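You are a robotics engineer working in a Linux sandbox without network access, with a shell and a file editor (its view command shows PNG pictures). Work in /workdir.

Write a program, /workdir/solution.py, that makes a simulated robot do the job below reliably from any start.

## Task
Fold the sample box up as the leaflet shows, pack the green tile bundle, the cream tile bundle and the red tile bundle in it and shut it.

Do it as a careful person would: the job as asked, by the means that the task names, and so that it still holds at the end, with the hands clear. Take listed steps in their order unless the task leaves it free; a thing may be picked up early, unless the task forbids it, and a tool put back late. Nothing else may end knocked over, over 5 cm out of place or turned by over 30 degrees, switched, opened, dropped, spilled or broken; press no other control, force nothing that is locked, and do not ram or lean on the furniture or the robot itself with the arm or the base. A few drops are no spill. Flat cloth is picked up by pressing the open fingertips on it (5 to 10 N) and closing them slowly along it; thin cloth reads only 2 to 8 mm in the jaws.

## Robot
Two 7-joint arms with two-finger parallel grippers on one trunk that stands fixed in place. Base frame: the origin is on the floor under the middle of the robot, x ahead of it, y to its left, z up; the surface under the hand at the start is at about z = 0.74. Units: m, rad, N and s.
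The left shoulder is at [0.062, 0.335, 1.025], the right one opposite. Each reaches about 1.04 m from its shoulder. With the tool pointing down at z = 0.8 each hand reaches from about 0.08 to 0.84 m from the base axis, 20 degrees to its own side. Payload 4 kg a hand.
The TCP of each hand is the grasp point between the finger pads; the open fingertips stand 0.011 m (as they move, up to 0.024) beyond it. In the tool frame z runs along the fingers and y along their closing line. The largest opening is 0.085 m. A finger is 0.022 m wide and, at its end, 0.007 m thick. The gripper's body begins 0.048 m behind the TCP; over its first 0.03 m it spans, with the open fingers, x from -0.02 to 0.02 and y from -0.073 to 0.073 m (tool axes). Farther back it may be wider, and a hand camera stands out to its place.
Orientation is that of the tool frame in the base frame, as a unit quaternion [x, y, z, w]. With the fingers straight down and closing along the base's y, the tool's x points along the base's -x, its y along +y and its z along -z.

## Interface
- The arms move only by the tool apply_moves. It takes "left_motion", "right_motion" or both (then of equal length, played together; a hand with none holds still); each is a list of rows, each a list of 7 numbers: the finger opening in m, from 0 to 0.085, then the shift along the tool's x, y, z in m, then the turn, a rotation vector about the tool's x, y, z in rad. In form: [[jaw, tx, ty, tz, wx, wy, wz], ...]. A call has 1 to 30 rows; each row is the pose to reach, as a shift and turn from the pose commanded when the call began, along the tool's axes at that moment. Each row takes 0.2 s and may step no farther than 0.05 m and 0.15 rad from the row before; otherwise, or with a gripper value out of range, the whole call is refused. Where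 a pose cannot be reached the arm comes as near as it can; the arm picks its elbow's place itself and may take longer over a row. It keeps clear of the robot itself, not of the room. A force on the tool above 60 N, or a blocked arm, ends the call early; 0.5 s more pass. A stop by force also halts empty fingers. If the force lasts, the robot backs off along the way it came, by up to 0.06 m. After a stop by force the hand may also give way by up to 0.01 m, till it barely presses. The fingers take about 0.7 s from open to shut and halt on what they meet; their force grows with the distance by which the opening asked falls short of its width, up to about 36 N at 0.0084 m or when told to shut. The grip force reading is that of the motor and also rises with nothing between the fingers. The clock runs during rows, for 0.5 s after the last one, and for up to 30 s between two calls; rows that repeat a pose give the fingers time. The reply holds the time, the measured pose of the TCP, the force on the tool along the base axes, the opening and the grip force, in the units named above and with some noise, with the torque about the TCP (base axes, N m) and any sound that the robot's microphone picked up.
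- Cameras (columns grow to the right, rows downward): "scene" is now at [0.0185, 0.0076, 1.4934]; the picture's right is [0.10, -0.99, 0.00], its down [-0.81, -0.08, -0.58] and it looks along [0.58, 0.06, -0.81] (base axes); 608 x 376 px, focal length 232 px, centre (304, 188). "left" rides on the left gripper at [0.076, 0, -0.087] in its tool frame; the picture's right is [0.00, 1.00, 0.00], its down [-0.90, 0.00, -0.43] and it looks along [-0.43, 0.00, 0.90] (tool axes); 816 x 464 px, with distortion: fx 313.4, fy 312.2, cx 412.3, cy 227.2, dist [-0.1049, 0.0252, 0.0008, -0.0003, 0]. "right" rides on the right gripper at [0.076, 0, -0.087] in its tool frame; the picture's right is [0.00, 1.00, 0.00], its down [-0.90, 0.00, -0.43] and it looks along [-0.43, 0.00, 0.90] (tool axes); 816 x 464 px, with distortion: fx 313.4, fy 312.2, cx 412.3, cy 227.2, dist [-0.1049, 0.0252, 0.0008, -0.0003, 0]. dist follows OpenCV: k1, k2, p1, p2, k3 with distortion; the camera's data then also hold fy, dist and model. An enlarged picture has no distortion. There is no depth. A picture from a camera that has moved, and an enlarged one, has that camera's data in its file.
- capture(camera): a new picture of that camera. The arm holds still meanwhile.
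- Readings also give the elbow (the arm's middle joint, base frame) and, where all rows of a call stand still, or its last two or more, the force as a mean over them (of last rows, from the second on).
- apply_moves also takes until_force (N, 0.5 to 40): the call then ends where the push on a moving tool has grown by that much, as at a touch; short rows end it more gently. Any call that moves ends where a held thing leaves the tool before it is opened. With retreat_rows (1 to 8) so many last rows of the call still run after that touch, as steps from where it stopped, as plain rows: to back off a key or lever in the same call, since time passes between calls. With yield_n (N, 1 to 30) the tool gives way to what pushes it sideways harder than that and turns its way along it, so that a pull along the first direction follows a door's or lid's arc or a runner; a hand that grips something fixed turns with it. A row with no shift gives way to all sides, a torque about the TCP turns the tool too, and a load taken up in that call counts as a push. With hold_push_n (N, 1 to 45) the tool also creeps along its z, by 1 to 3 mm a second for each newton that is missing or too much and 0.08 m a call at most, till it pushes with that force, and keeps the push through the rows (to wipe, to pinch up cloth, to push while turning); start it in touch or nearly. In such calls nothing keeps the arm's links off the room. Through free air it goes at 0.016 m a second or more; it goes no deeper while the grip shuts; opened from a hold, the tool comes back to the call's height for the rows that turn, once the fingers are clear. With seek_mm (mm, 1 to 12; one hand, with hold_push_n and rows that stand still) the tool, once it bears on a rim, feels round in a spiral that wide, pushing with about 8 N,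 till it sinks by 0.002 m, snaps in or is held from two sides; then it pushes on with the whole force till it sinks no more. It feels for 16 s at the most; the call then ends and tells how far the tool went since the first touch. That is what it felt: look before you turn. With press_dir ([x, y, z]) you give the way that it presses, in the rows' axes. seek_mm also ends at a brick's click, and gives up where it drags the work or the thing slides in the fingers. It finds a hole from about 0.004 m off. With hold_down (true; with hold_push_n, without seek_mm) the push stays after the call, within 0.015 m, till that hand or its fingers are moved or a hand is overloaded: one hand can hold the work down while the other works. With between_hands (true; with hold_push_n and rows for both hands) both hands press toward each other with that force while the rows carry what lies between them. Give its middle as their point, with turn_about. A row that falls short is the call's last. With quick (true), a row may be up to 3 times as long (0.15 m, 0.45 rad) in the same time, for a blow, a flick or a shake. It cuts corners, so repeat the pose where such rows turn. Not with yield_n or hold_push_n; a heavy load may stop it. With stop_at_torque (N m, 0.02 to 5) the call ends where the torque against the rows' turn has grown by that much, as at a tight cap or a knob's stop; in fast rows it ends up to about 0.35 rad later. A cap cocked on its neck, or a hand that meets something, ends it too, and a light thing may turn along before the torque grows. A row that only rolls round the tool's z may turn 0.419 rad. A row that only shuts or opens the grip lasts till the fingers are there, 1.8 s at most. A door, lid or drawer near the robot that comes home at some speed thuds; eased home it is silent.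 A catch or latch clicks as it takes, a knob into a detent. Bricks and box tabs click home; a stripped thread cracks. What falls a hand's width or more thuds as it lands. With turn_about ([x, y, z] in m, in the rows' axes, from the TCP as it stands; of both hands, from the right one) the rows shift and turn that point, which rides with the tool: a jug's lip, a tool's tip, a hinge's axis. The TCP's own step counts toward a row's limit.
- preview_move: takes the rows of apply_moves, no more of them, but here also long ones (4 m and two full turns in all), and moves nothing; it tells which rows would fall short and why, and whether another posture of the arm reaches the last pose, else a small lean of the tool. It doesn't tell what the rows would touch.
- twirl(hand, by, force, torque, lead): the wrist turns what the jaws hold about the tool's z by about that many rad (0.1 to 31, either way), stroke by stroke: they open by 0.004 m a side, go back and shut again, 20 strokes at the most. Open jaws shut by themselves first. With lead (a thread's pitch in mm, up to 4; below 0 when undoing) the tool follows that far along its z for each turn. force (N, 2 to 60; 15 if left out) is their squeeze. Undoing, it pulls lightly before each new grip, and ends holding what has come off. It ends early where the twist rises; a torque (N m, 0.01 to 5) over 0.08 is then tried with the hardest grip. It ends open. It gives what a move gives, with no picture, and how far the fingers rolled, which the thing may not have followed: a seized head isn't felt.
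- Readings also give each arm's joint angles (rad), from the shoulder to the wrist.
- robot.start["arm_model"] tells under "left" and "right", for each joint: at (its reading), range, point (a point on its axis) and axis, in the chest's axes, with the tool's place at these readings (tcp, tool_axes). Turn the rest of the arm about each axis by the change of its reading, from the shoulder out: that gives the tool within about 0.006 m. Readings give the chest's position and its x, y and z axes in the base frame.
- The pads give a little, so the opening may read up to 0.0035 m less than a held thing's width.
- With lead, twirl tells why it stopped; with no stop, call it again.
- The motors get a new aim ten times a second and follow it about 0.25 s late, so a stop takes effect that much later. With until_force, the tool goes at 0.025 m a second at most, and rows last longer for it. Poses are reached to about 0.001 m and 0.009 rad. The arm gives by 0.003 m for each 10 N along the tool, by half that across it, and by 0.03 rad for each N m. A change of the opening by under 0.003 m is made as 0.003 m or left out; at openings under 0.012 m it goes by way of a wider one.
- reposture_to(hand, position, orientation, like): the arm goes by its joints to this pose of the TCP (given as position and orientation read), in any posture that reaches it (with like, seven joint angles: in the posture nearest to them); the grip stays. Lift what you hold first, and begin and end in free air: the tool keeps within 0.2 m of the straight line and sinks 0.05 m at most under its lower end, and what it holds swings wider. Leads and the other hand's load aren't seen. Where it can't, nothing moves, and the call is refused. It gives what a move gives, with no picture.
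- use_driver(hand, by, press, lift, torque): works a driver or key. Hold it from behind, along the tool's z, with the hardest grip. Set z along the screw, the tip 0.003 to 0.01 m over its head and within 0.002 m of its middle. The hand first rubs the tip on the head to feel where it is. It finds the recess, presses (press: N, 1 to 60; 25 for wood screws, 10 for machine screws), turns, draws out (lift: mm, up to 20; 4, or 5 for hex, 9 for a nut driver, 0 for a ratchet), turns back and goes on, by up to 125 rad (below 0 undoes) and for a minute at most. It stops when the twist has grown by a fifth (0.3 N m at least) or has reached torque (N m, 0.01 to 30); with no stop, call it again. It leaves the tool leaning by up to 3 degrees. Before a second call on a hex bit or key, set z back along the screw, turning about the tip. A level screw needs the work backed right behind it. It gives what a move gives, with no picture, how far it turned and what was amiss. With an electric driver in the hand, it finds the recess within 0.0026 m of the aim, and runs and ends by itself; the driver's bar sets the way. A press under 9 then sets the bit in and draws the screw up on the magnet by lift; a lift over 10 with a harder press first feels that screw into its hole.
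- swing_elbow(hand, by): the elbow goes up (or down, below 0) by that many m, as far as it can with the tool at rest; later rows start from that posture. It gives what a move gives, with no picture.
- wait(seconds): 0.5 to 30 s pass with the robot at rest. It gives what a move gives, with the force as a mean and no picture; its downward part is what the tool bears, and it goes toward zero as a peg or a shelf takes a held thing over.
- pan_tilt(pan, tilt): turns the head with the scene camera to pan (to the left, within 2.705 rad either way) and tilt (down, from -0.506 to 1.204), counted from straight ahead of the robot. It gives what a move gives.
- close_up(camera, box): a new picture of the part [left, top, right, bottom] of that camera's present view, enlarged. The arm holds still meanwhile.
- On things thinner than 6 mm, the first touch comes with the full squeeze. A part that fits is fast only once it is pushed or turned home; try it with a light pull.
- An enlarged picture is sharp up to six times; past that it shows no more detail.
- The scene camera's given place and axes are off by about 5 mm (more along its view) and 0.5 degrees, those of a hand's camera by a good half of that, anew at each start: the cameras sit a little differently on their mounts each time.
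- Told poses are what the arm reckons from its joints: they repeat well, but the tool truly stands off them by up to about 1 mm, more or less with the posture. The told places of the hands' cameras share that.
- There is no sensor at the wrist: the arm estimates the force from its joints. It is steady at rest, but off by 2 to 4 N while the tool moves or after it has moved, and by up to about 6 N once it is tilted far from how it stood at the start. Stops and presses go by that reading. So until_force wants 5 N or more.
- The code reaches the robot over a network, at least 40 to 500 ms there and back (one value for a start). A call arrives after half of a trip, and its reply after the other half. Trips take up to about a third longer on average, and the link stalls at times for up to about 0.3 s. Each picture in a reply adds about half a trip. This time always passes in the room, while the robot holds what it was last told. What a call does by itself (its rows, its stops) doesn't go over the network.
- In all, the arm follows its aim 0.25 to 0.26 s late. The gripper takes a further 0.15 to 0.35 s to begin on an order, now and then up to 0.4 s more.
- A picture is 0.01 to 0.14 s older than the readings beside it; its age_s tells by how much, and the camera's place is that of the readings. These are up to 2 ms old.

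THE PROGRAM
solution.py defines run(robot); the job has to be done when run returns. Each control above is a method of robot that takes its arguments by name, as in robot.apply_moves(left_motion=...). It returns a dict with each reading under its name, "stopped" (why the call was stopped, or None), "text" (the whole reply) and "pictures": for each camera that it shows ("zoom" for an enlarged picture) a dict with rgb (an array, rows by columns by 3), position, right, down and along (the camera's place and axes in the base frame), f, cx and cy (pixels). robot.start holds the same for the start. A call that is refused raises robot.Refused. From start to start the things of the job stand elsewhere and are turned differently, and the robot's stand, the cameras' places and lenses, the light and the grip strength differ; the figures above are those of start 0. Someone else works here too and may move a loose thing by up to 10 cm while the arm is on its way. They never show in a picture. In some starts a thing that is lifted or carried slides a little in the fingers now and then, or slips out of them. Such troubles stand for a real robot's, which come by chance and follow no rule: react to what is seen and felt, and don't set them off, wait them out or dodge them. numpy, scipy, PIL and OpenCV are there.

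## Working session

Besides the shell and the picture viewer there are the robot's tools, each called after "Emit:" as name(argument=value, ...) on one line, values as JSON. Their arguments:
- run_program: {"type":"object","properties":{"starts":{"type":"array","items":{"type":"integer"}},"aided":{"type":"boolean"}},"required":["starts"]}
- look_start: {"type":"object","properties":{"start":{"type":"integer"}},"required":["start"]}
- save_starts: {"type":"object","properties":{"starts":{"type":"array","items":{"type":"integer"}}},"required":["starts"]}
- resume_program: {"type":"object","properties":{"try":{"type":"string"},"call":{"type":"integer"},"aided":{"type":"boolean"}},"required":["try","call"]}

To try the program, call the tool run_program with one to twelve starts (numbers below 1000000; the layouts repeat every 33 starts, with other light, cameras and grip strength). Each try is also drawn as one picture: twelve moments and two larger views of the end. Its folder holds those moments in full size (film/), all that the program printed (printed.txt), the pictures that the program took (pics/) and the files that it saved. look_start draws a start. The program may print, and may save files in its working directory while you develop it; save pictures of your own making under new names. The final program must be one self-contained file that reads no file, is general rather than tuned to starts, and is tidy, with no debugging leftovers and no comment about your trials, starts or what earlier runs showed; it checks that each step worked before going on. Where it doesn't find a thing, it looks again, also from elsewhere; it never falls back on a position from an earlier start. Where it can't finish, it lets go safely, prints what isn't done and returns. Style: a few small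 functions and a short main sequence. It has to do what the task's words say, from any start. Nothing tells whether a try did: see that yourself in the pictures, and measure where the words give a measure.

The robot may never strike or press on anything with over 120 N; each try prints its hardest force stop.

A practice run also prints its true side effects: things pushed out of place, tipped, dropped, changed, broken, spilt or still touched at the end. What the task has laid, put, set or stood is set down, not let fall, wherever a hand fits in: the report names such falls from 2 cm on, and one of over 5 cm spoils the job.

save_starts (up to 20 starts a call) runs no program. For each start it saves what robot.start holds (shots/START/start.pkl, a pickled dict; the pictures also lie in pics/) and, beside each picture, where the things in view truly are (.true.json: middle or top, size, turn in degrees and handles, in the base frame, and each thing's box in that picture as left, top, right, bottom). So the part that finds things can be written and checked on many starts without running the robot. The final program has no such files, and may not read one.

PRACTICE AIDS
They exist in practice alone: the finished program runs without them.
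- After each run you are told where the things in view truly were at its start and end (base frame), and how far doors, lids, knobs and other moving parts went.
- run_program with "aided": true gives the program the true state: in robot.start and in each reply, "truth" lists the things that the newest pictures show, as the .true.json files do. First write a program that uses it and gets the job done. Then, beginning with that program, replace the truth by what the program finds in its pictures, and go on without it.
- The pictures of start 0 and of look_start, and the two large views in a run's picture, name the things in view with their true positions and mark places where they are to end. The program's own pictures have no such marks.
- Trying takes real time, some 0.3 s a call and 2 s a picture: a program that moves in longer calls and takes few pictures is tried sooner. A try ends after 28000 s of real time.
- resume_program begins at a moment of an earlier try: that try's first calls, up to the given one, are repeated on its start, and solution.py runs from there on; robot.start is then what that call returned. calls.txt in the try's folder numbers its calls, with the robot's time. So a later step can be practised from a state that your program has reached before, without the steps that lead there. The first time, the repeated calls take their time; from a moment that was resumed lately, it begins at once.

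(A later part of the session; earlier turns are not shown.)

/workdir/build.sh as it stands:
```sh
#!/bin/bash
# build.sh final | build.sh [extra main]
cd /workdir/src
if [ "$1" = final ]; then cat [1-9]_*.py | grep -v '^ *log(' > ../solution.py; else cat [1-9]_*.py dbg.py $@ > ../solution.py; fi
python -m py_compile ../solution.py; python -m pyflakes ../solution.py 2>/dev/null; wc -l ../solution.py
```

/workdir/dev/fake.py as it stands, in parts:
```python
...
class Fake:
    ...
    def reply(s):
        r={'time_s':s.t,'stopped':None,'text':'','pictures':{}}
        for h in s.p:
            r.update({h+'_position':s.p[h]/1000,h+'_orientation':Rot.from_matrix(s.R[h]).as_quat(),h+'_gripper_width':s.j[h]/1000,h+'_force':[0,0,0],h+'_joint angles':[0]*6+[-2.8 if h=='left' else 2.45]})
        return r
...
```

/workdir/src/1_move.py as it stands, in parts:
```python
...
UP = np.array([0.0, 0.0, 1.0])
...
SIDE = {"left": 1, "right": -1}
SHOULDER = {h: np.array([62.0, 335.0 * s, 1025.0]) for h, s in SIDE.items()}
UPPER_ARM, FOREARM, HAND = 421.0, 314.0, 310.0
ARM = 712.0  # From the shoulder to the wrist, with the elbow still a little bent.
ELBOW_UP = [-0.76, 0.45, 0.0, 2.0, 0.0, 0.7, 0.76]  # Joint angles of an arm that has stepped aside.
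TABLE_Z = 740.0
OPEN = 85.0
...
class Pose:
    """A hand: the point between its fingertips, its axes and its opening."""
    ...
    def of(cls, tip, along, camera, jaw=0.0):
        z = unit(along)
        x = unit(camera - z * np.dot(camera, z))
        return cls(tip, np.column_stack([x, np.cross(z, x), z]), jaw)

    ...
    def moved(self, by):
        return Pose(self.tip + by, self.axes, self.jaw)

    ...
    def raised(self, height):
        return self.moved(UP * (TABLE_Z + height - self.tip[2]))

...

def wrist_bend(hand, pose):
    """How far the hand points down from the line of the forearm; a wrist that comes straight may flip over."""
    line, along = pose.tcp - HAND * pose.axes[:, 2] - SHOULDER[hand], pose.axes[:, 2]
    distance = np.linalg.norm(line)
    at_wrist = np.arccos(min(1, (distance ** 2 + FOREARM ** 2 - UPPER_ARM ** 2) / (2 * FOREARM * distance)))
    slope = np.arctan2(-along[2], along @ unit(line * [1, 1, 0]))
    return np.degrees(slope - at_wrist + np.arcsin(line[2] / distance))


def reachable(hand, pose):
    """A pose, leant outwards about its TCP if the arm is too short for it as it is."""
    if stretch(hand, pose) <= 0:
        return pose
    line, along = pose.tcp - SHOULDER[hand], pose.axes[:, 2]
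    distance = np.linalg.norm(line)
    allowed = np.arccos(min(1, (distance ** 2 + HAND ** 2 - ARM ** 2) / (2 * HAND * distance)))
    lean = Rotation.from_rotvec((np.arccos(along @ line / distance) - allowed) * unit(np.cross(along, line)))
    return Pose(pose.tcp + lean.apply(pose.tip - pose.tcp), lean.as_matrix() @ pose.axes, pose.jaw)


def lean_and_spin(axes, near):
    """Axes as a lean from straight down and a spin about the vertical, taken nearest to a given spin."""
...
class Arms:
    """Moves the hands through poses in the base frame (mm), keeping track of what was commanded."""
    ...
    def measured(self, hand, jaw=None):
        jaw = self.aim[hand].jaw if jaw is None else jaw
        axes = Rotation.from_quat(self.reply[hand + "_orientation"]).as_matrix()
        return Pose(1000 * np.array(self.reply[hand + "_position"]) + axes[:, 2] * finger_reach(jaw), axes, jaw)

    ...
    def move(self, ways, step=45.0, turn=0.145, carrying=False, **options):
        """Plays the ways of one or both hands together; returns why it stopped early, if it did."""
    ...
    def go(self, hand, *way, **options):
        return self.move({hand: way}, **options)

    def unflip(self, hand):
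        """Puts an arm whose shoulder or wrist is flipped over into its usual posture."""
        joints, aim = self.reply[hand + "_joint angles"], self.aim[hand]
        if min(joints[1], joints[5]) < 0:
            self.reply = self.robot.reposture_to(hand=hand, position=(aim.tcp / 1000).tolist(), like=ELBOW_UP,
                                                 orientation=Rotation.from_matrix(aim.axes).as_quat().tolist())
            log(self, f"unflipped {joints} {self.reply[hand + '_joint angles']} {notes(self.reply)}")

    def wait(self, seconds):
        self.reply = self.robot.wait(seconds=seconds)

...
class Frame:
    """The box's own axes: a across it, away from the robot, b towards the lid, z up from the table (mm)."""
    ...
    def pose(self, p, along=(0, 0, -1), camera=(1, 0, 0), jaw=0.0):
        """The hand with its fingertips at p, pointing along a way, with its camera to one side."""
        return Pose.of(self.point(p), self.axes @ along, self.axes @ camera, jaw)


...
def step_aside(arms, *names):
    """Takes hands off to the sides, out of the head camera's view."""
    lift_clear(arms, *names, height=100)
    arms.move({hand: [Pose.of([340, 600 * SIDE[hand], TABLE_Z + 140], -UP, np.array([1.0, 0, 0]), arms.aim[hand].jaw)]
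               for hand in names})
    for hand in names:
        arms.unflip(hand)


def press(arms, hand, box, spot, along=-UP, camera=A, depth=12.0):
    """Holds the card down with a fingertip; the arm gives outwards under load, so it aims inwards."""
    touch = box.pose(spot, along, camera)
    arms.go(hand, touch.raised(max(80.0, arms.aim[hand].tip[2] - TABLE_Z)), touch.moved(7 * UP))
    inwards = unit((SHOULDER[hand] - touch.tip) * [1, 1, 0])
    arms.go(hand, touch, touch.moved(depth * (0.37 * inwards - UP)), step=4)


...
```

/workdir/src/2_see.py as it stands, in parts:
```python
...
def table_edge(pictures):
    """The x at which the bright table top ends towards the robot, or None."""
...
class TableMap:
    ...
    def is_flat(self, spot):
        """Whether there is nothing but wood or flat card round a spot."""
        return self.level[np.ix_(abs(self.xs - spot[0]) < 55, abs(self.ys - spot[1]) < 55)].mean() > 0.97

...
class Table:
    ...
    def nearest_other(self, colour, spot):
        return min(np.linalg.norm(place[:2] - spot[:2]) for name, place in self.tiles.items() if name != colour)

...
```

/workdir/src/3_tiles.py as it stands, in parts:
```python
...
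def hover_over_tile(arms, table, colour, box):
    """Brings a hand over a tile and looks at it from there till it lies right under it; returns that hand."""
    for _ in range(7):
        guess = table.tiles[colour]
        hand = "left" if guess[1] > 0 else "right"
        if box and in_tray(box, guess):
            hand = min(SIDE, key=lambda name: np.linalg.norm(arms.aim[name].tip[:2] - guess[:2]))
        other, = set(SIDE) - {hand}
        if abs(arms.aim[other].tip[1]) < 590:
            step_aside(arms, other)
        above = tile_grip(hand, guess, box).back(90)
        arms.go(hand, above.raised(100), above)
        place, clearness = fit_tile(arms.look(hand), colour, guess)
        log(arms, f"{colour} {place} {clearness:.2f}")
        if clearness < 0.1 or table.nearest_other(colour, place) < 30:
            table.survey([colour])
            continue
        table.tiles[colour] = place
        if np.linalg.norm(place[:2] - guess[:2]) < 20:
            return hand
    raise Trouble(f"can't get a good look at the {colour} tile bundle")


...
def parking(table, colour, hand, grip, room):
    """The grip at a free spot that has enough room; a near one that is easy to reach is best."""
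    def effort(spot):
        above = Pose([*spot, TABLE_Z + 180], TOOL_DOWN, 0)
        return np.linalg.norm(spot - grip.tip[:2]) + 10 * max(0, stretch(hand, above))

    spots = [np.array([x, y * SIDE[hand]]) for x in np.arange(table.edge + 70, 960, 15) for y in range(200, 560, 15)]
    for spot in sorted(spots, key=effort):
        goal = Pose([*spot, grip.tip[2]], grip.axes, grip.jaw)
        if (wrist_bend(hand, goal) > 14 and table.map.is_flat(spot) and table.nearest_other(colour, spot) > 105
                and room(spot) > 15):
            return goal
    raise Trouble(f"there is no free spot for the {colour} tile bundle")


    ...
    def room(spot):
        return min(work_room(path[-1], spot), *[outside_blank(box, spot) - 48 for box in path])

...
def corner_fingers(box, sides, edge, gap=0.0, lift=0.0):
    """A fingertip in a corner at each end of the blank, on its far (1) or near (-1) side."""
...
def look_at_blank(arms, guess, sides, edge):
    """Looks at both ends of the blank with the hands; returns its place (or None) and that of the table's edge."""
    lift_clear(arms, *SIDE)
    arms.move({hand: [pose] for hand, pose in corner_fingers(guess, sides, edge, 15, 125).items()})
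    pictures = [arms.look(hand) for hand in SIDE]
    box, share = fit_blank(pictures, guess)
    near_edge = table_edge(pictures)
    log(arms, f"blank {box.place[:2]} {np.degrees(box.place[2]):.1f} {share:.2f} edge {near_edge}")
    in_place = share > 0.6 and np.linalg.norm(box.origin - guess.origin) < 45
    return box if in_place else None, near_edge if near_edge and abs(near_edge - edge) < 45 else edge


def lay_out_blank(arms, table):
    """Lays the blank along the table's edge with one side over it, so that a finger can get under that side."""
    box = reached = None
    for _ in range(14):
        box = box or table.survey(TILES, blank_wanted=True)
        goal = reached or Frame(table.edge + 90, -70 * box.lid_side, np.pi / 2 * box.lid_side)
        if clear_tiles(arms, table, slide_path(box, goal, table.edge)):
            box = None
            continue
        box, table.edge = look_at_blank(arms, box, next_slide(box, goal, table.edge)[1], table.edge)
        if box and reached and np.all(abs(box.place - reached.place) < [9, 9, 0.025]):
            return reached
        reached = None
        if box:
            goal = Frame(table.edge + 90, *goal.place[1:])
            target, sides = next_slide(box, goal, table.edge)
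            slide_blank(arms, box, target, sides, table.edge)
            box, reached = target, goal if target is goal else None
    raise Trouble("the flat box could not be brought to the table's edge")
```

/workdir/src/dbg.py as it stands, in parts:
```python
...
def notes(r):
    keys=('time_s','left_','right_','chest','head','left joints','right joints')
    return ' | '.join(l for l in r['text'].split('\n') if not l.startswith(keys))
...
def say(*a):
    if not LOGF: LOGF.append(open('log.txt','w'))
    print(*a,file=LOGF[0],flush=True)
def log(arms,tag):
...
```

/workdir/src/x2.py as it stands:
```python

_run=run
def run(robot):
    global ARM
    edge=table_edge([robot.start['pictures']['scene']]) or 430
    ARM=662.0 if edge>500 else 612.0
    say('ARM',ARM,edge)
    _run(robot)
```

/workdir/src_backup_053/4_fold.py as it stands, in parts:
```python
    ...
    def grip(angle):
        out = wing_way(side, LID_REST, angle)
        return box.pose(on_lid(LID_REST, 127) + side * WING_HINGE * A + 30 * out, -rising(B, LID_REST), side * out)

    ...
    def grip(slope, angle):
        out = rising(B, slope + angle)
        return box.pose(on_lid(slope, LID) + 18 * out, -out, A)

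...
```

Emit:
run_program(starts=[64,17,72], aided=true)

```text
start 64: the program ran to its end; ended at 15 s after 4 calls; force stops 0; side effects: none; picture: runs/059_start64/film.png
truly, at the start (base frame, m): sample box middle [0.683, 0.217, 0.741], turned 166.0 degrees; green tile bundle middle [0.722, 0.506, 0.749], turned 153.0 degrees; sample box inside top [0.682, 0.216, 0.743], turned 166.0 degrees; cream tile bundle middle [0.819, 0.421, 0.749], turned 20.0 degrees; red tile bundle middle [0.915, -0.238, 0.749], turned 180.0 degrees; sample box right lid wing middle [0.535, 0.024, 0.741], turned to 0.0 degrees (shut 90.0, open 0.0); sample box lid flap middle [0.605, -0.095, 0.741], turned to 0.0 degrees (shut 90.0, open 0.0); sample box lid middle [0.63, 0.004, 0.741], turned to 0.0 degrees (shut 90.0, open 0.0); sample box right side middle [0.579, 0.243, 0.741], turned to -0.0 degrees (shut 90.0, open 0.0); sample box right front ear middle [0.606, 0.352, 0.741], turned to -0.0 degrees (shut 90.0, open 0.0); sample box right back ear middle [0.552, 0.134, 0.741], turned to 0.0 degrees (shut 90.0, open 0.0); sample box back wall middle [0.656, 0.108, 0.741], turned to -0.0 degrees (shut 90.0, open 0.0); sample box left lid wing middle [0.723, -0.022, 0.741], turned to 0.0 degrees (shut 90.0, open 0.0); sample box front wall middle [0.71, 0.326, 0.741], turned to -0.0 degrees (shut 90.0, open 0.0); sample box wall top middle [0.717, 0.354, 0.741], turned to -0.0 degrees (shut 90.0, open 0.0); sample box inner wall middle [0.724, 0.382, 0.741], turned to -0.0 degrees (shut 90.0, open 0.0)
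truly, at the end (base frame, m): sample box middle [0.683, 0.217, 0.741], turned 166.0 degrees; green tile bundle middle [0.722, 0.506, 0.749], turned 153.0 degrees; sample box inside top [0.682, 0.216, 0.743], turned 166.0 degrees; cream tile bundle middle [0.819, 0.421, 0.749], turned 20.0 degrees; red tile bundle middle [0.915, -0.238, 0.749], turned 180.0 degrees; sample box right side middle [0.579, 0.243, 0.741], turned to -0.0 degrees (shut 90.0, open 0.0); sample box right front ear middle [0.606, 0.352, 0.741], turned to -0.0 degrees (shut 90.0, open 0.0); sample box right back ear middle [0.552, 0.134, 0.741], turned to 0.0 degrees (shut 90.0, open 0.0); sample box front wall middle [0.71, 0.326, 0.741], turned to -0.0 degrees (shut 90.0, open 0.0); sample box wall top middle [0.717, 0.354, 0.741], turned to -0.0 degrees (shut 90.0, open 0.0); sample box inner wall middle [0.724, 0.382, 0.741], turned to -0.0 degrees (shut 90.0, open 0.0); sample box back wall middle [0.656, 0.108, 0.741], turned to -0.0 degrees (shut 90.0, open 0.0); sample box right lid wing middle [0.535, 0.024, 0.741], turned to 0.0 degrees (shut 90.0, open 0.0); sample box left side middle [0.787, 0.191, 0.741], turned to -0.0 degrees (shut 90.0, open 0.0); sample box left front ear middle [0.814, 0.301, 0.741], turned to -0.0 degrees (shut 90.0, open 0.0); sample box lid middle [0.63, 0.004, 0.741], turned to 0.0 degrees (shut 90.0, open 0.0)
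truly, parts that move: sample box right lid wing turns from 90 (shut) to 0 (open) degrees: 0 at the start, 0 to 0 on the way, 0 at the end; sample box lid flap turns from 90 (shut) to 0 (open) degrees: 0 at the start, 0 to 0 on the way, 0 at the end; sample box lid turns from 90 (shut) to 0 (open) degrees: 0 at the start, 0 to 0 on the way, 0 at the end; sample box right side turns from 90 (shut) to 0 (open) degrees: -0 at the start, -0 to -0 on the way, -0 at the end; sample box right front ear turns from 90 (shut) to 0 (open) degrees: -0 at the start, -0 to -0 on the way, -0 at the end; sample box right back ear turns from 90 (shut) to 0 (open) degrees: 0 at the start, 0 to 0 on the way, 0 at the end; sample box back wall turns from 90 (shut) to 0 (open) degrees: -0 at the start, -0 to -0 on the way, -0 at the end; sample box left lid wing turns from 90 (shut) to 0 (open) degrees: 0 at the start, 0 to 0 on the way, 0 at the end
start 0.0 [2.14, -0.74, 1.34, 1.67, 0.72, 1.64, 2.33] [0.31, 0.44, -0.4, 1.4, 0.17, 1.34, 2.42] [ 433.   329.7 1046.7] None
aside 12.8 [-0.78, 0.38, -0.01, 1.94, 0.01, 0.82, 0.77] [-0.43, 0.4, 0.46, 1.94, -0.23, 0.84, 1.0] [340.  599.7 880.2] None

moved 15.1 [0.01, 0.49, -0.09, 1.76, 0.06, 0.9, -0.12] [-0.43, 0.4, 0.46, 1.94, -0.23, 0.84, 1.0] [499.9 298.8 880.2] None

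start 17: the program ran to its end; ended at 17 s after 4 calls; force stops 0; side effects: none; picture: runs/059_start17/film.png
truly, at the start (base frame, m): sample box middle [0.54, 0.127, 0.741], turned -173.0 degrees; green tile bundle middle [0.548, 0.365, 0.749], turned -149.0 degrees; sample box inside top [0.54, 0.125, 0.743], turned -173.0 degrees; cream tile bundle middle [0.645, 0.355, 0.749], turned 58.0 degrees; red tile bundle middle [0.424, -0.441, 0.749], turned -126.0 degrees; sample box right lid wing middle [0.472, -0.106, 0.741], turned to 0.0 degrees (shut 90.0, open 0.0); sample box right back ear middle [0.448, 0.003, 0.741], turned to 0.0 degrees (shut 90.0, open 0.0); sample box lid middle [0.567, -0.091, 0.741], turned to 0.0 degrees (shut 90.0, open 0.0); sample box back wall middle [0.554, 0.015, 0.741], turned to -0.0 degrees (shut 90.0, open 0.0); sample box lid flap middle [0.58, -0.192, 0.741], turned to 0.0 degrees (shut 90.0, open 0.0); sample box inner wall middle [0.518, 0.295, 0.741], turned to -0.0 degrees (shut 90.0, open 0.0); sample box right side middle [0.433, 0.113, 0.741], turned to -0.0 degrees (shut 90.0, open 0.0); sample box right front ear middle [0.42, 0.225, 0.741], turned to -0.0 degrees (shut 90.0, open 0.0); sample box wall top middle [0.522, 0.267, 0.741], turned to -0.0 degrees (shut 90.0, open 0.0); sample box left lid wing middle [0.664, -0.082, 0.741], turned to 0.0 degrees (shut 90.0, open 0.0); sample box front wall middle [0.526, 0.238, 0.741], turned to -0.0 degrees (shut 90.0, open 0.0)
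truly, at the end (base frame, m): sample box middle [0.54, 0.127, 0.741], turned -173.0 degrees; green tile bundle middle [0.548, 0.365, 0.749], turned -149.0 degrees; sample box inside top [0.54, 0.125, 0.743], turned -173.0 degrees; cream tile bundle middle [0.645, 0.355, 0.749], turned 58.0 degrees; red tile bundle middle [0.424, -0.441, 0.749], turned -126.0 degrees; sample box inner wall middle [0.518, 0.295, 0.741], turned to -0.0 degrees (shut 90.0, open 0.0); sample box wall top middle [0.522, 0.267, 0.741], turned to -0.0 degrees (shut 90.0, open 0.0); sample box front wall middle [0.526, 0.238, 0.741], turned to -0.0 degrees (shut 90.0, open 0.0); sample box right front ear middle [0.42, 0.225, 0.741], turned to -0.0 degrees (shut 90.0, open 0.0); sample box left front ear middle [0.632, 0.252, 0.741], turned to -0.0 degrees (shut 90.0, open 0.0); sample box right side middle [0.433, 0.113, 0.741], turned to -0.0 degrees (shut 90.0, open 0.0); sample box left side middle [0.646, 0.14, 0.741], turned to -0.0 degrees (shut 90.0, open 0.0); sample box back wall middle [0.554, 0.015, 0.741], turned to -0.0 degrees (shut 90.0, open 0.0); sample box right back ear middle [0.448, 0.003, 0.741], turned to 0.0 degrees (shut 90.0, open 0.0); sample box left back ear middle [0.66, 0.029, 0.741], turned to 0.0 degrees (shut 90.0, open 0.0); sample box lid middle [0.567, -0.091, 0.741], turned to 0.0 degrees (shut 90.0, open 0.0)
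truly, parts that move: sample box right lid wing turns from 90 (shut) to 0 (open) degrees: 0 at the start, 0 to 0 on the way, 0 at the end; sample box right back ear turns from 90 (shut) to 0 (open) degrees: 0 at the start, 0 to 0 on the way, 0 at the end; sample box lid turns from 90 (shut) to 0 (open) degrees: 0 at the start, 0 to 0 on the way, 0 at the end; sample box back wall turns from 90 (shut) to 0 (open) degrees: -0 at the start, -0 to -0 on the way, -0 at the end; sample box lid flap turns from 90 (shut) to 0 (open) degrees: 0 at the start, 0 to 0 on the way, 0 at the end; sample box inner wall turns from 90 (shut) to 0 (open) degrees: -0 at the start, -0 to -0 on the way, -0 at the end; sample box right side turns from 90 (shut) to 0 (open) degrees: -0 at the start, -0 to -0 on the way, -0 at the end; sample box right front ear turns from 90 (shut) to 0 (open) degrees: -0 at the start, -0 to -0 on the way, -0 at the end
start 0.0 [2.16, -0.72, 1.33, 1.6, 0.7, 1.7, 2.35] [0.22, 0.42, -0.5, 1.44, 0.2, 1.34, 2.41] [ 435.1  325.8 1070.5] None
aside 13.3 [-0.78, 0.39, -0.02, 1.93, 0.01, 0.82, 0.76] [-0.51, 0.39, 0.34, 1.94, -0.17, 0.83, 0.94] [340.  600.1 880.1] None

moved 16.4 [0.0, 0.49, -0.09, 1.76, 0.06, 0.9, -0.12] [-0.51, 0.39, 0.34, 1.94, -0.17, 0.83, 0.94] [499.7 300.8 880.1] None

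start 72: the program ran to its end; ended at 16 s after 4 calls; force stops 0; side effects: none; picture: runs/059_start72/film.png
truly, at the start (base frame, m): sample box middle [0.6, 0.118, 0.741], turned -167.0 degrees; green tile bundle middle [0.602, 0.345, 0.749], turned -165.0 degrees; sample box inside top [0.601, 0.116, 0.743], turned -167.0 degrees; cream tile bundle middle [0.812, 0.347, 0.749], turned 64.0 degrees; red tile bundle middle [0.645, -0.297, 0.749], turned 133.0 degrees; sample box right lid wing middle [0.554, -0.121, 0.741], turned to 0.0 degrees (shut 90.0, open 0.0); sample box right back ear middle [0.52, -0.015, 0.741], turned to 0.0 degrees (shut 90.0, open 0.0); sample box right front ear middle [0.471, 0.204, 0.741], turned to -0.0 degrees (shut 90.0, open 0.0); sample box inner wall middle [0.563, 0.283, 0.741], turned to -0.0 degrees (shut 90.0, open 0.0); sample box right side middle [0.496, 0.095, 0.741], turned to -0.0 degrees (shut 90.0, open 0.0); sample box lid middle [0.648, -0.096, 0.741], turned to 0.0 degrees (shut 90.0, open 0.0); sample box wall top middle [0.57, 0.256, 0.741], turned to -0.0 degrees (shut 90.0, open 0.0); sample box back wall middle [0.625, 0.008, 0.741], turned to -0.0 degrees (shut 90.0, open 0.0); sample box front wall middle [0.576, 0.227, 0.741], turned to -0.0 degrees (shut 90.0, open 0.0); sample box lid flap middle [0.67, -0.196, 0.741], turned to 0.0 degrees (shut 90.0, open 0.0); sample box left front ear middle [0.68, 0.251, 0.741], turned to -0.0 degrees (shut 90.0, open 0.0)
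truly, at the end (base frame, m): sample box middle [0.6, 0.118, 0.741], turned -167.0 degrees; green tile bundle middle [0.602, 0.345, 0.749], turned -165.0 degrees; sample box inside top [0.601, 0.116, 0.743], turned -167.0 degrees; cream tile bundle middle [0.812, 0.347, 0.749], turned 64.0 degrees; red tile bundle middle [0.645, -0.297, 0.749], turned 133.0 degrees; sample box inner wall middle [0.563, 0.283, 0.741], turned to -0.0 degrees (shut 90.0, open 0.0); sample box wall top middle [0.57, 0.256, 0.741], turned to -0.0 degrees (shut 90.0, open 0.0); sample box right front ear middle [0.471, 0.204, 0.741], turned to -0.0 degrees (shut 90.0, open 0.0); sample box front wall middle [0.576, 0.227, 0.741], turned to -0.0 degrees (shut 90.0, open 0.0); sample box left front ear middle [0.68, 0.251, 0.741], turned to -0.0 degrees (shut 90.0, open 0.0); sample box right side middle [0.496, 0.095, 0.741], turned to -0.0 degrees (shut 90.0, open 0.0); sample box left side middle [0.705, 0.141, 0.741], turned to -0.0 degrees (shut 90.0, open 0.0); sample box right back ear middle [0.52, -0.015, 0.741], turned to 0.0 degrees (shut 90.0, open 0.0); sample box back wall middle [0.625, 0.008, 0.741], turned to -0.0 degrees (shut 90.0, open 0.0); sample box left back ear middle [0.729, 0.032, 0.741], turned to 0.0 degrees (shut 90.0, open 0.0); sample box lid middle [0.648, -0.096, 0.741], turned to 0.0 degrees (shut 90.0, open 0.0)
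truly, parts that move: sample box right lid wing turns from 90 (shut) to 0 (open) degrees: 0 at the start, 0 to 0 on the way, 0 at the end; sample box right back ear turns from 90 (shut) to 0 (open) degrees: 0 at the start, 0 to 0 on the way, 0 at the end; sample box right front ear turns from 90 (shut) to 0 (open) degrees: -0 at the start, -0 to -0 on the way, -0 at the end; sample box inner wall turns from 90 (shut) to 0 (open) degrees: -0 at the start, -0 to -0 on the way, -0 at the end; sample box right side turns from 90 (shut) to 0 (open) degrees: -0 at the start, -0 to -0 on the way, -0 at the end; sample box lid turns from 90 (shut) to 0 (open) degrees: 0 at the start, 0 to 0 on the way, 0 at the end; sample box wall top turns from 90 (shut) to 0 (open) degrees: -0 at the start, -0 to -0 on the way, -0 at the end; sample box back wall turns from 90 (shut) to 0 (open) degrees: -0 at the start, -0 to -0 on the way, -0 at the end
start 0.0 [2.31, -0.77, 1.36, 1.54, 0.76, 1.74, 2.26] [0.19, 0.41, -0.52, 1.43, 0.21, 1.36, 2.42] [ 456.3  294.5 1068. ] None
aside 13.7 [-0.77, 0.39, -0.0, 1.93, 0.01, 0.82, 0.76] [-0.53, 0.39, 0.32, 1.94, -0.16, 0.84, 0.94] [339.9 599.7 880.1] None

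moved 16.2 [-0.01, 0.49, -0.12, 1.75, 0.08, 0.9, -0.14] [-0.53, 0.39, 0.32, 1.94, -0.16, 0.83, 0.94] [500.3 299.7 880.4] None
```

```bash
cd /workdir && grep -nE " 5(7[0-9]|8[0-9]|9[0-9])\.[0-9] s" runs/057_start2/calls.txt | tr '\n' ';'; cat > src/x3.py <<'E'
def run(robot):
    arms=Arms(robot)
    arms.spin={h:0.0 for h in SIDE}
    def J(t): print(t,round(arms.reply['time_s'],1),*[np.round(arms.reply[h+'_joint angles'],2).tolist() for h in SIDE],arms.measured('left').tip,arms.reply['stopped'])
    J('start')
    try:
        step_aside(arms,'left'); J('aside')
        print(notes(arms.reply)[:300])
        arms.go('left',Pose.of([500,300,TABLE_Z+140],-UP,A,OPEN)); J('moved')
    except (Trouble,robot.Refused) as e: print('refused',e); J('ref')
E
./build.sh x3.py
```

```text
230:230 572.9 s apply_moves;231:231 573.1 s capture;232:232 575.2 s apply_moves;233:233 577.0 s apply_moves;234:234 578.7 s apply_moves;235:235 582.8 s apply_moves;236:236 585.3 s apply_moves;237:237 586.8 s apply_moves;238:238 587.8 s apply_moves;239:239 590.8 s apply_moves;240:240 591.0 s capture;241:241 592.3 s apply_moves;242:242 594.0 s apply_moves;243:243 595.6 s apply_moves;1287 ../solution.py
```

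Emit:
resume_program(try="057_start2", call=240, aided=true)

```text
start 2: the program ran to its end; ended at 609 s after 4 calls; force stops 0; side effects: none; picture: runs/060_start2/film.png
truly, at the start (base frame, m): sample box middle [0.612, 0.021, 0.741], turned 45.0 degrees; green tile bundle middle [0.724, 0.412, 0.749], turned -120.0 degrees; sample box inside top [0.61, 0.022, 0.743], turned 45.0 degrees; cream tile bundle middle [0.886, 0.205, 0.749], turned -5.0 degrees; red tile bundle middle [0.734, -0.358, 0.749], turned -16.0 degrees; sample box left front ear middle [0.615, -0.134, 0.741], turned to -0.0 degrees (shut 90.0, open 0.0); sample box left side middle [0.535, -0.054, 0.741], turned to 0.0 degrees (shut 90.0, open 0.0); sample box right lid wing middle [0.524, 0.248, 0.741], turned to 0.0 degrees (shut 90.0, open 0.0); sample box lid middle [0.457, 0.177, 0.741], turned to -0.0 degrees (shut 90.0, open 0.0); sample box lid flap middle [0.385, 0.25, 0.741], turned to -0.0 degrees (shut 90.0, open 0.0); sample box left back ear middle [0.457, 0.025, 0.741], turned to 0.0 degrees (shut 90.0, open 0.0); sample box right back ear middle [0.609, 0.176, 0.741], turned to 0.0 degrees (shut 90.0, open 0.0); sample box front wall middle [0.691, -0.059, 0.741], turned to -0.0 degrees (shut 90.0, open 0.0); sample box wall top middle [0.711, -0.079, 0.741], turned to -0.0 degrees (shut 90.0, open 0.0); sample box back wall middle [0.533, 0.101, 0.741], turned to -0.0 degrees (shut 90.0, open 0.0); sample box left lid wing middle [0.386, 0.111, 0.741], turned to 0.0 degrees (shut 90.0, open 0.0)
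truly, at the end (base frame, m): sample box middle [0.521, -0.07, 0.741], turned 0.0 degrees; green tile bundle middle [0.551, -0.095, 0.752], turned -90.0 degrees; sample box inside top [0.521, -0.068, 0.743], turned 0.0 degrees; cream tile bundle middle [0.619, 0.365, 0.749], turned -5.0 degrees; red tile bundle middle [0.734, -0.358, 0.749], turned -16.0 degrees; sample box lid flap middle [0.52, 0.241, 0.771], turned to 55.4 degrees (shut 90.0, open 0.0); sample box left lid wing middle [0.446, 0.151, 0.769], turned to 96.7 degrees (shut 90.0, open 0.0); sample box lid middle [0.521, 0.149, 0.749], turned to -1.0 degrees (shut 90.0, open 0.0); sample box right lid wing middle [0.596, 0.152, 0.769], turned to 94.4 degrees (shut 90.0, open 0.0); sample box back wall middle [0.521, 0.042, 0.743], turned to 3.8 degrees (shut 90.0, open 0.0); sample box left back ear middle [0.468, 0.014, 0.767], turned to 87.4 degrees (shut 90.0, open 0.0); sample box left side middle [0.44, -0.07, 0.767], turned to 90.1 degrees (shut 90.0, open 0.0); sample box right side middle [0.603, -0.07, 0.767], turned to 89.5 degrees (shut 90.0, open 0.0)
truly, parts that move: sample box left front ear turns from 90 (shut) to 0 (open) degrees: -0 at the start, -27.9 to 146.4 on the way, 89.6 at the end; sample box left side turns from 90 (shut) to 0 (open) degrees: 0 at the start, 0 to 146.2 on the way, 90.1 at the end; sample box right lid wing turns from 90 (shut) to 0 (open) degrees: 0 at the start, 0 to 157.8 on the way, 94.4 at the end; sample box lid turns from 90 (shut) to 0 (open) degrees: -0 at the start, -2 to 11.9 on the way, -1 at the end; sample box lid flap turns from 90 (shut) to 0 (open) degrees: -0 at the start, -0 to 99.6 on the way, 55.4 at the end; sample box left back ear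 turns from 90 (shut) to 0 (open) degrees: 0 at the start, -27.9 to 148.3 on the way, 87.4 at the end; sample box right back ear turns from 90 (shut) to 0 (open) degrees: 0 at the start, -27.9 to 144 on the way, 85.4 at the end; sample box front wall turns from 90 (shut) to 0 (open) degrees: -0 at the start, -0 to 90.6 on the way, 89.4 at the end
start 591.0 [0.4, 0.92, 0.93, 1.37, 2.39, -1.22, -2.46] [-0.46, 0.38, 0.42, 1.93, -0.2, 0.88, 0.98] [621.3 364.2 836.8] None
aside 605.6 [-0.8, 0.38, -0.04, 1.92, 0.03, 0.84, 0.74] [-0.46, 0.38, 0.42, 1.93, -0.2, 0.88, 0.98] [339.5 600.5 879.9] None

moved 608.7 [-0.02, 0.49, -0.12, 1.76, 0.07, 0.9, -0.13] [-0.46, 0.38, 0.42, 1.93, -0.2, 0.88, 0.98] [499.8 300.7 880.3] None
```

```bash
cd /workdir && python - <<'E'
def sub(f,a,b):
    s=open(f).read(); assert s.count(a)==1,(f,a,s.count(a))
    open(f,'w').write(s.replace(a,b))
m='src/1_move.py'
s=open(m).read()
i=s.index('    def unflip'); j=s.index('    def wait(')
s=s[:i]+'''    def is_flipped(self, hand):
        """Whether an arm's shoulder or wrist is bent over backwards."""
        joints = self.reply[hand + "_joint angles"]
        return min(joints[1], joints[5]) < 0

    def reposture(self, hand, joints):
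        aim = self.aim[hand]
        self.reply = self.robot.reposture_to(hand=hand, position=(aim.tcp / 1000).tolist(), like=joints,
                                             orientation=Rotation.from_matrix(aim.axes).as_quat().tolist())
        log(self, f"! unflipped {self.reply[hand + '_joint angles']} {notes(self.reply)}")

'''+s[j:]
open(m,'w').write(s)
sub(m,'''    for hand in names:
        arms.unflip(hand)
''','''    for hand in filter(arms.is_flipped, names):
        arms.reposture(hand, ASIDE_JOINTS)
''')
sub(m,'''ELBOW_UP = [-0.76, 0.45, 0.0, 2.0, 0.0, 0.7, 0.76]  # Joint angles of an arm that has stepped aside.''',
'''ASIDE_JOINTS = [-0.78, 0.38, 0.0, 1.94, 0.0, 0.82, 0.77]''')
sub(m,'''"""Takes hands off to the sides, out of the head camera's view."""''','''"""Takes hands off to the sides, out of the head camera's view, and their arms into the usual posture."""''')
t='src/3_tiles.py'
sub(t,'''        arms.go(hand, above.raised(100), above)
''','''        arms.go(hand, above.raised(100), above)
        if arms.is_flipped(hand):
            step_aside(arms, hand)
            continue
''')
sub(t,'''    arms.move({hand: [pose] for hand, pose in corner_fingers(guess, sides, edge, 15, 125).items()})
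''','''    above = corner_fingers(guess, sides, edge, 15, 125)
    arms.move({hand: [pose.moved(max(0, 360 - pose.tip[0]) * A)] for hand, pose in above.items()})
''')
sub(t,'''def lay_out_blank(arms, table):''','''def work_place(edge, lid_side):
    """Where the box is folded: just inside the table's edge, or a little over it where that is very far."""
    return Frame(edge + np.interp(edge, [545, 585], [90, 55]), -70 * lid_side, np.pi / 2 * lid_side)


def lay_out_blank(arms, table):''')
sub(t,'''reached or Frame(table.edge + 90, -70 * box.lid_side, np.pi / 2 * box.lid_side)''','''reached or work_place(table.edge, box.lid_side)''')
sub(t,'''goal = Frame(table.edge + 90, *goal.place[1:])''','''goal = work_place(table.edge, box.lid_side)''')
open('src/x2.py','w').write('''
_run=run
def run(robot):
    global ARM, work_place
    edge=table_edge([robot.start['pictures']['scene']]) or 430
    ARM=712-(585-edge)
    work_place=lambda edge,s: Frame(edge+55,-70*s,np.pi/2*s)
    say('ARM',ARM,edge)
    _run(robot)
''')
E
./build.sh x2.py
```

```text
1298 ../solution.py
```

Emit:
run_program(starts=[64,30], aided=true)

```text
start 64: the program ran to its end; ended at 718 s after 353 calls; force stops 0; side effects: none; picture: runs/061_start64/film.png
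truly, at the start (base frame, m): sample box middle [0.683, 0.217, 0.741], turned 166.0 degrees; green tile bundle middle [0.722, 0.506, 0.749], turned 153.0 degrees; sample box inside top [0.682, 0.216, 0.743], turned 166.0 degrees; cream tile bundle middle [0.819, 0.421, 0.749], turned 20.0 degrees; red tile bundle middle [0.915, -0.238, 0.749], turned 180.0 degrees; sample box right lid wing middle [0.535, 0.024, 0.741], turned to 0.0 degrees (shut 90.0, open 0.0); sample box lid flap middle [0.605, -0.095, 0.741], turned to 0.0 degrees (shut 90.0, open 0.0); sample box lid middle [0.63, 0.004, 0.741], turned to 0.0 degrees (shut 90.0, open 0.0); sample box right side middle [0.579, 0.243, 0.741], turned to -0.0 degrees (shut 90.0, open 0.0); sample box right front ear middle [0.606, 0.352, 0.741], turned to -0.0 degrees (shut 90.0, open 0.0); sample box right back ear middle [0.552, 0.134, 0.741], turned to 0.0 degrees (shut 90.0, open 0.0); sample box back wall middle [0.656, 0.108, 0.741], turned to -0.0 degrees (shut 90.0, open 0.0); sample box left lid wing middle [0.723, -0.022, 0.741], turned to 0.0 degrees (shut 90.0, open 0.0); sample box front wall middle [0.71, 0.326, 0.741], turned to -0.0 degrees (shut 90.0, open 0.0); sample box wall top middle [0.717, 0.354, 0.741], turned to -0.0 degrees (shut 90.0, open 0.0); sample box inner wall middle [0.724, 0.382, 0.741], turned to -0.0 degrees (shut 90.0, open 0.0)
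truly, at the end (base frame, m): sample box middle [0.586, 0.071, 0.741], turned -180.0 degrees; green tile bundle middle [0.617, 0.093, 0.752], turned -180.0 degrees; sample box inside top [0.586, 0.069, 0.743], turned -180.0 degrees; cream tile bundle middle [0.556, 0.092, 0.752], turned 0.0 degrees; red tile bundle middle [0.908, -0.468, 0.749], turned -179.0 degrees
truly, parts that move: sample box right lid wing turns from 90 (shut) to 0 (open) degrees: 0 at the start, -0.2 to 158.2 on the way, 94.7 at the end; sample box lid flap turns from 90 (shut) to 0 (open) degrees: 0 at the start, 0 to 99.8 on the way, 55.2 at the end; sample box lid turns from 90 (shut) to 0 (open) degrees: 0 at the start, -2.2 to 11.6 on the way, -1.1 at the end; sample box right side turns from 90 (shut) to 0 (open) degrees: -0 at the start, -0 to 145.1 on the way, 91.2 at the end; sample box right front ear turns from 90 (shut) to 0 (open) degrees: -0 at the start, -24.9 to 143.5 on the way, 89.6 at the end; sample box right back ear turns from 90 (shut) to 0 (open) degrees: 0 at the start, -24.9 to 147 on the way, 87 at the end; sample box back wall turns from 90 (shut) to 0 (open) degrees: -0 at the start, -1.7 to 33.7 on the way, 3.4 at the end; sample box left lid wing turns from 90 (shut) to 0 (open) degrees: 0 at the start, 0 to 155.2 on the way, 92.8 at the end
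Stopped because the red tile bundle could not be moved. Not done: packing the tile bundles, shutting the lid.

start 30: the program ran to its end; ended at 704 s after 327 calls; force stops 0; side effects: none; picture: runs/061_start30/film.png
truly, at the start (base frame, m): sample box middle [0.654, 0.19, 0.741], turned 167.0 degrees; green tile bundle middle [0.739, 0.431, 0.749], turned 79.0 degrees; sample box inside top [0.654, 0.188, 0.743], turned 167.0 degrees; cream tile bundle middle [0.639, 0.45, 0.749], turned 71.0 degrees; red tile bundle middle [0.819, -0.201, 0.749], turned 168.0 degrees; sample box right front ear middle [0.575, 0.324, 0.741], turned to -0.0 degrees (shut 90.0, open 0.0); sample box right lid wing middle [0.51, -0.005, 0.741], turned to 0.0 degrees (shut 90.0, open 0.0); sample box right side middle [0.55, 0.214, 0.741], turned to -0.0 degrees (shut 90.0, open 0.0); sample box wall top middle [0.686, 0.327, 0.741], turned to -0.0 degrees (shut 90.0, open 0.0); sample box inner wall middle [0.692, 0.355, 0.741], turned to -0.0 degrees (shut 90.0, open 0.0); sample box front wall middle [0.679, 0.299, 0.741], turned to -0.0 degrees (shut 90.0, open 0.0); sample box right back ear middle [0.525, 0.105, 0.741], turned to 0.0 degrees (shut 90.0, open 0.0); sample box lid middle [0.605, -0.024, 0.741], turned to 0.0 degrees (shut 90.0, open 0.0); sample box lid flap middle [0.582, -0.123, 0.741], turned to 0.0 degrees (shut 90.0, open 0.0); sample box back wall middle [0.629, 0.08, 0.741], turned to -0.0 degrees (shut 90.0, open 0.0); sample box left front ear middle [0.784, 0.275, 0.741], turned to -0.0 degrees (shut 90.0, open 0.0)
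truly, at the end (base frame, m): sample box middle [0.53, 0.07, 0.741], turned -179.0 degrees; green tile bundle middle [0.563, 0.092, 0.752], turned 89.0 degrees; sample box inside top [0.53, 0.069, 0.743], turned -179.0 degrees; cream tile bundle middle [0.501, 0.092, 0.752], turned 90.0 degrees; red tile bundle middle [0.957, -0.443, 0.749], turned 175.0 degrees
truly, parts that move: sample box right front ear turns from 90 (shut) to 0 (open) degrees: -0 at the start, -27.9 to 146.4 on the way, 89.6 at the end; sample box right lid wing turns from 90 (shut) to 0 (open) degrees: 0 at the start, 0 to 160 on the way, 95.8 at the end; sample box right side turns from 90 (shut) to 0 (open) degrees: -0 at the start, -0 to 146.7 on the way, 89.8 at the end; sample box wall top turns from 90 (shut) to 0 (open) degrees: -0 at the start, -0 to 97.2 on the way, 86.4 at the end; sample box inner wall turns from 90 (shut) to 0 (open) degrees: -0 at the start, -0 to 107.7 on the way, 92.8 at the end; sample box front wall turns from 90 (shut) to 0 (open) degrees: -0 at the start, -0 to 91.2 on the way, 89.4 at the end; sample box right back ear turns from 90 (shut) to 0 (open) degrees: 0 at the start, -27.9 to 142.9 on the way, 84.1 at the end; sample box lid turns from 90 (shut) to 0 (open) degrees: 0 at the start, -1.9 to 11.8 on the way, -0.9 at the end
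Stopped because the red tile bundle could not be moved. Not done: packing the tile bundles, shutting the lid.
```

```bash
cd /workdir; for s in 64 30; do head -1 runs/061_start$s/log.txt; sed -n '/survey.*None/,$p' runs/061_start$s/log.txt | grep -v grasped | cut -c1-90; done;  sed -n '/felt/,/survey/p' runs/061_start64/log.txt | cut -c1-90 | head -24
```

```text
ARM 670.0 543.0
502 survey edge 529.0 None {'green': array([750. , 507. ,   1.1]), 'cream': array([643. , 
506 green [720.8 506.2   1.1] 0.35:
507 green [720.5 506.    1.1] 0.35:
519 green [689.5 394.2   1.1] 0.27: green@[691 395 749]
534 green [614.3  91.8  -0. ] 0.27: green@[617  93 752]
537 cream [643.2 499.2   0.3] 0.23:
553 cream [554.   91.2   0. ] 0.40: cream@[556  92 752]
   J 562 right [0.23, 0.99, 0.17, 1.32, -0.3, 0.05, 0.12] [ 867 -242  813]
562 red [ 908.2 -240.5   -0. ] 0.40:
564 red [ 908. -240.    0.] 0.40:
   ! 571 stopped in row 6 (right hand): the held thing left the tool; the commanded pose i
571 carry stopped 37.6: red@[ 914 -257  749]
574 red [ 902.3 -284.5    1.3] 0.05:
579 survey edge 529.0 None {'green': array([614.3,  91.8,  -0. ]), 'cream': array([554. , 
584 red [ 907.  -259.5    0. ] 0.40:
585 red [ 906.8 -259.2    0. ] 0.40:
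598 red [ 914.2 -412.2    0. ] 0.40: red@[ 922 -410  749]
608 red [ 913.5 -411.8    0. ] 0.40:
620 red [ 914.  -411.5    0. ] 0.40:
   ! 626 stopped in row 4 (right hand): the held thing left the tool; the commanded pose i
626 carry stopped 38.1: red@[ 913 -411  749]
630 red [ 905.6 -413.4    0. ] 0.40:
643 red [ 915.2 -411.2    0. ] 0.40: red@[ 923 -409  749]
654 red [ 916.2 -410.8    0. ] 0.40:
665 red [ 914.  -410.8    0. ] 0.40:
678 red [ 900.  -470.5    0. ] 0.40: red@[ 908 -468  749]
690 red [ 898.2 -471.     0. ] 0.40:
701 red [ 901.8 -470.5    0. ] 0.40:
   J 714 left [-0.42, 0.21, 0.44, 1.67, -0.09, 1.28, 0.88] [ 339  601 1020]
ARM 600.0 473.0
480 survey edge 478.0 None {'green': array([734. , 436.5,   1.4]), 'cream': array([572.2, 
483 green [738.8 428.2   1.4] 0.40:
497 green [637.2 377.2   1.4] 0.34: green@[638 380 749]
509 green [608.2 377.    1.4] 0.29: green@[608 380 749]
523 green [560.8  88.8   0. ] 0.31: green@[563  92 752]
526 cream [572.8 512.2   1.2] 0.23:
542 cream [500.  88.  -0.] 0.40: cream@[501  92 752]
549 red [ 818.5 -199.5    1.4] 0.40:
   J 556 right [0.35, 1.12, 0.36, 1.25, -0.42, 0.02, -0.09] [ 895 -258  775]
561 red [ 897.8 -257.5   -0.1] 0.40: red@[ 899 -259  749]
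   J 568 right [0.19, 1.23, 0.02, 1.24, -0.2, -0.47, -0.01] [ 942 -195  780]
574 red [ 946.5 -192.     0.1] 0.40: red@[ 948 -193  749]
   J 584 right [-0.14, 1.32, -0.06, 1.23, 0.01, -0.72, 0.17] [ 958 -429  783]
   J 591 right [-0.38, 1.09, -0.37, 1.23, 0.29, 0.07, 0.16] [ 890 -432  813]
591 red [ 954.2 -429.    -0.1] 0.40: red@[ 956 -430  749]
   J 592 right [-0.09, 1.24, 0.04, 1.23, 0.05, -0.46, -0.08] [ 939 -427  771]
   J 605 right [0.38, 1.06, 0.36, 1.25, -0.4, 0.05, -0.04] [ 890 -223  814]
605 red [ 957.2 -222.5    0.1] 0.40: red@[ 958 -224  749]
   J 607 right [0.03, 1.3, -0.18, 1.23, -0.03, -0.6, 0.19] [ 943 -223  772]
   J 619 right [-0.38, 1.09, -0.37, 1.22, 0.26, 0.08, 0.18] [ 890 -432  813]
619 red [ 954.5 -427.8   -0.1] 0.40: red@[ 957 -428  749]
   J 621 right [-0.11, 1.25, 0.01, 1.23, 0.04, -0.46, -0.02] [ 939 -426  771]
   J 633 right [0.36, 1.05, 0.33, 1.25, -0.4, 0.05, 0.01] [ 890 -224  813]
633 red [ 953.2 -226.2    0.1] 0.40: red@[ 957 -227  749]
   J 635 right [0.04, 1.26, -0.15, 1.23, -0.08, -0.49, 0.2] [ 938 -227  771]
   J 647 right [-0.4, 1.09, -0.36, 1.22, 0.24, 0.06, 0.2] [ 890 -446  814]
647 red [ 957.2 -442.8   -0.1] 0.40: red@[ 959 -444  749]
   J 649 right [-0.14, 1.28, -0.02, 1.23, 0.03, -0.56, 0.01] [ 942 -441  772]
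   ! 651 stopped in row 1 (right hand): the force on the tool changed by as much as was as
   J 653 right [-0.16, 1.04, -0.05, 1.24, 0.04, 0.04, 0.02] [ 894 -436  813]
654 red [ 956.5 -442.2   -0.1] 0.40:
   J 656 right [-0.13, 1.27, -0.01, 1.23, 0.02, -0.55, 0.01] [ 942 -441  772]
   ! 658 stopped in row 1 (right hand): the force on the tool changed by as much as was as
   J 660 right [-0.16, 1.04, -0.04, 1.23, 0.05, 0.04, 0.0] [ 893 -435  813]
661 red [ 957.5 -442.2   -0.1] 0.40:
   J 663 right [-0.13, 1.28, -0.0, 1.23, 0.02, -0.57, -0.0] [ 943 -440  772]
   J 675 right [0.37, 1.06, 0.38, 1.25, -0.47, 0.07, 0.04] [ 890 -237  813]
675 red [ 956.  -240.5    0.1] 0.40: red@[ 957 -241  749]
   J 677 right [0.02, 1.27, -0.15, 1.23, -0.06, -0.51, 0.2] [ 941 -241  771]
   J 690 right [-0.38, 1.08, -0.34, 1.23, 0.24, 0.05, 0.17] [ 890 -445  813]
690 red [ 956.2 -442.5   -0.1] 0.40: red@[ 957 -443  749]
   J 692 right [-0.14, 1.27, -0.0, 1.23, 0.04, -0.55, 0.0] [ 941 -441  772]
   ! 693 stopped in row 1 (right hand): the force on the tool changed by as much as was as
   J 696 right [-0.18, 1.04, -0.08, 1.23, 0.1, 0.05, -0.01] [ 893 -436  813]
   J 700 left [-0.85, 0.21, -0.09, 1.66, 0.02, 1.27, 0.76] [ 340  599 1020]
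89 felt 1.7: F15/3
94 up: BW=14 FW=2 LFE=2 LS=54 RS=7 @[619  72 -93  56] F19/2
105 far side started: BW=-0 LS=22 RS=1 @[585  70 -90   0]
113 felt 6.6: F17/4
   J 120 right [0.42, 0.75, -0.26, 2.0, -0.49, -0.13, -0.13] [515  21 762]
122 over: FW=0 RBE=-13 RFE=-13 RS=142 @[587  70 -89   0] F15/17
139 side: RBE=-11 RFE=-11 RS=86 F16/1
152 over: LBE=-10 LFE=-10 LS=140 @[584  69 -90   0] F16/16
169 side: LS=86 F17/1
181 pinched side 2.9: LS=90
198 ear over 2: LFE=143 @[586  69 -90   0]
201 ear: LFE=84
210 pinched side 2.9: LS=86 RS=90 @[584  70 -90   0]
227 ear over 4: RFE=143 RS=93 @[585  69 -90   3]
229 ear: RFE=88
232 lifted: RFE=85 RS=64 @[580  69 -90  18]
238 lowered: FW=16 IW=7 RS=83 WT=8 @[586  69 -90   1]
244 raised: FW=84 IW=3 LFE=89 LS=84 RFE=88 WT=4
248 top: FW=91 IW=12 LFE=98 RFE=101 RS=90 WT=70 @[585  66 -91   0] F7/7
   ! 257 stopped in row 2 (left hand): the held thing left the tool; the commanded pose is
258 drooped: IW=49 LFE=90 LS=90 RFE=90 WT=98 @[585  69 -90   0]
268 squeezed 9.1: IW=110 WT=70 @[586  70 -90   2]
271 free: IW=102 WT=77
   ~ 274 heard: click, click
```

```bash
cd /workdir && python - <<'E'
def sub(f,a,b):
    s=open(f).read(); assert s.count(a)==1,(f,a,s.count(a))
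    open(f,'w').write(s.replace(a,b))
def cut(f,a,b,new=''):
    s=open(f).read(); i=s.index(a); j=s.index(b,i); open(f,'w').write(s[:i]+new+s[j:])
m='src/1_move.py'
cut(m,'def wrist_bend','def reachable')
sub(m,'''UPPER_ARM, FOREARM, HAND = 421.0, 314.0, 310.0
ARM = 712.0  # From the shoulder to the wrist, with the elbow still a little bent.
''','''ARM, HAND = 712.0, 310.0  # From the shoulder to the wrist with the elbow still a little bent, and on to the TCP.
''')
cut(m,'    def reposture','    def wait(','''    def reposture(self, hand, pose, joints):
        self.reply = self.robot.reposture_to(hand=hand, position=(pose.tcp / 1000).tolist(), like=joints,
                                             orientation=Rotation.from_matrix(pose.axes).as_quat().tolist())
        self.aim[hand], self.spin[hand] = self.measured(hand), lean_and_spin(pose.axes, 0)[2]
        log(self, f"! unflipped {self.reply[hand + '_joint angles']} {notes(self.reply)}")

''')
cut(m,'''    arms.move({hand: [Pose.of([340''','def press(','''    aside = {hand: Pose.of([340, 600 * SIDE[hand], TABLE_Z + 140], -UP, A, arms.aim[hand].jaw) for hand in names}
    for hand in filter(arms.is_flipped, names):
        arms.reposture(hand, aside[hand], ASIDE_JOINTS)
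    arms.move({hand: [pose] for hand, pose in aside.items()})


''')
t='src/3_tiles.py'
sub(t,'''        if arms.is_flipped(hand):
            step_aside(arms, hand)
            continue
''','')
sub(t,'''            step_aside(arms, other)
''','''            step_aside(arms, other)
        if arms.is_flipped(hand):
            step_aside(arms, hand)
''')
sub(t,'np.arange(table.edge + 70, 960, 15)','np.arange(table.edge + 70, 830, 15)')
sub(t,'''        goal = Pose([*spot, grip.tip[2]], grip.axes, grip.jaw)
        if (wrist_bend(hand, goal) > 14 and table.map.is_flat(spot) and table.nearest_other(colour, spot) > 105
                and room(spot) > 15):
            return goal
''','''        if table.map.is_flat(spot) and table.nearest_other(colour, spot) > 105 and room(spot) > 15:
            return Pose([*spot, grip.tip[2]], grip.axes, grip.jaw)
''')
E
./build.sh x2.py
```

```text
1285 ../solution.py
```

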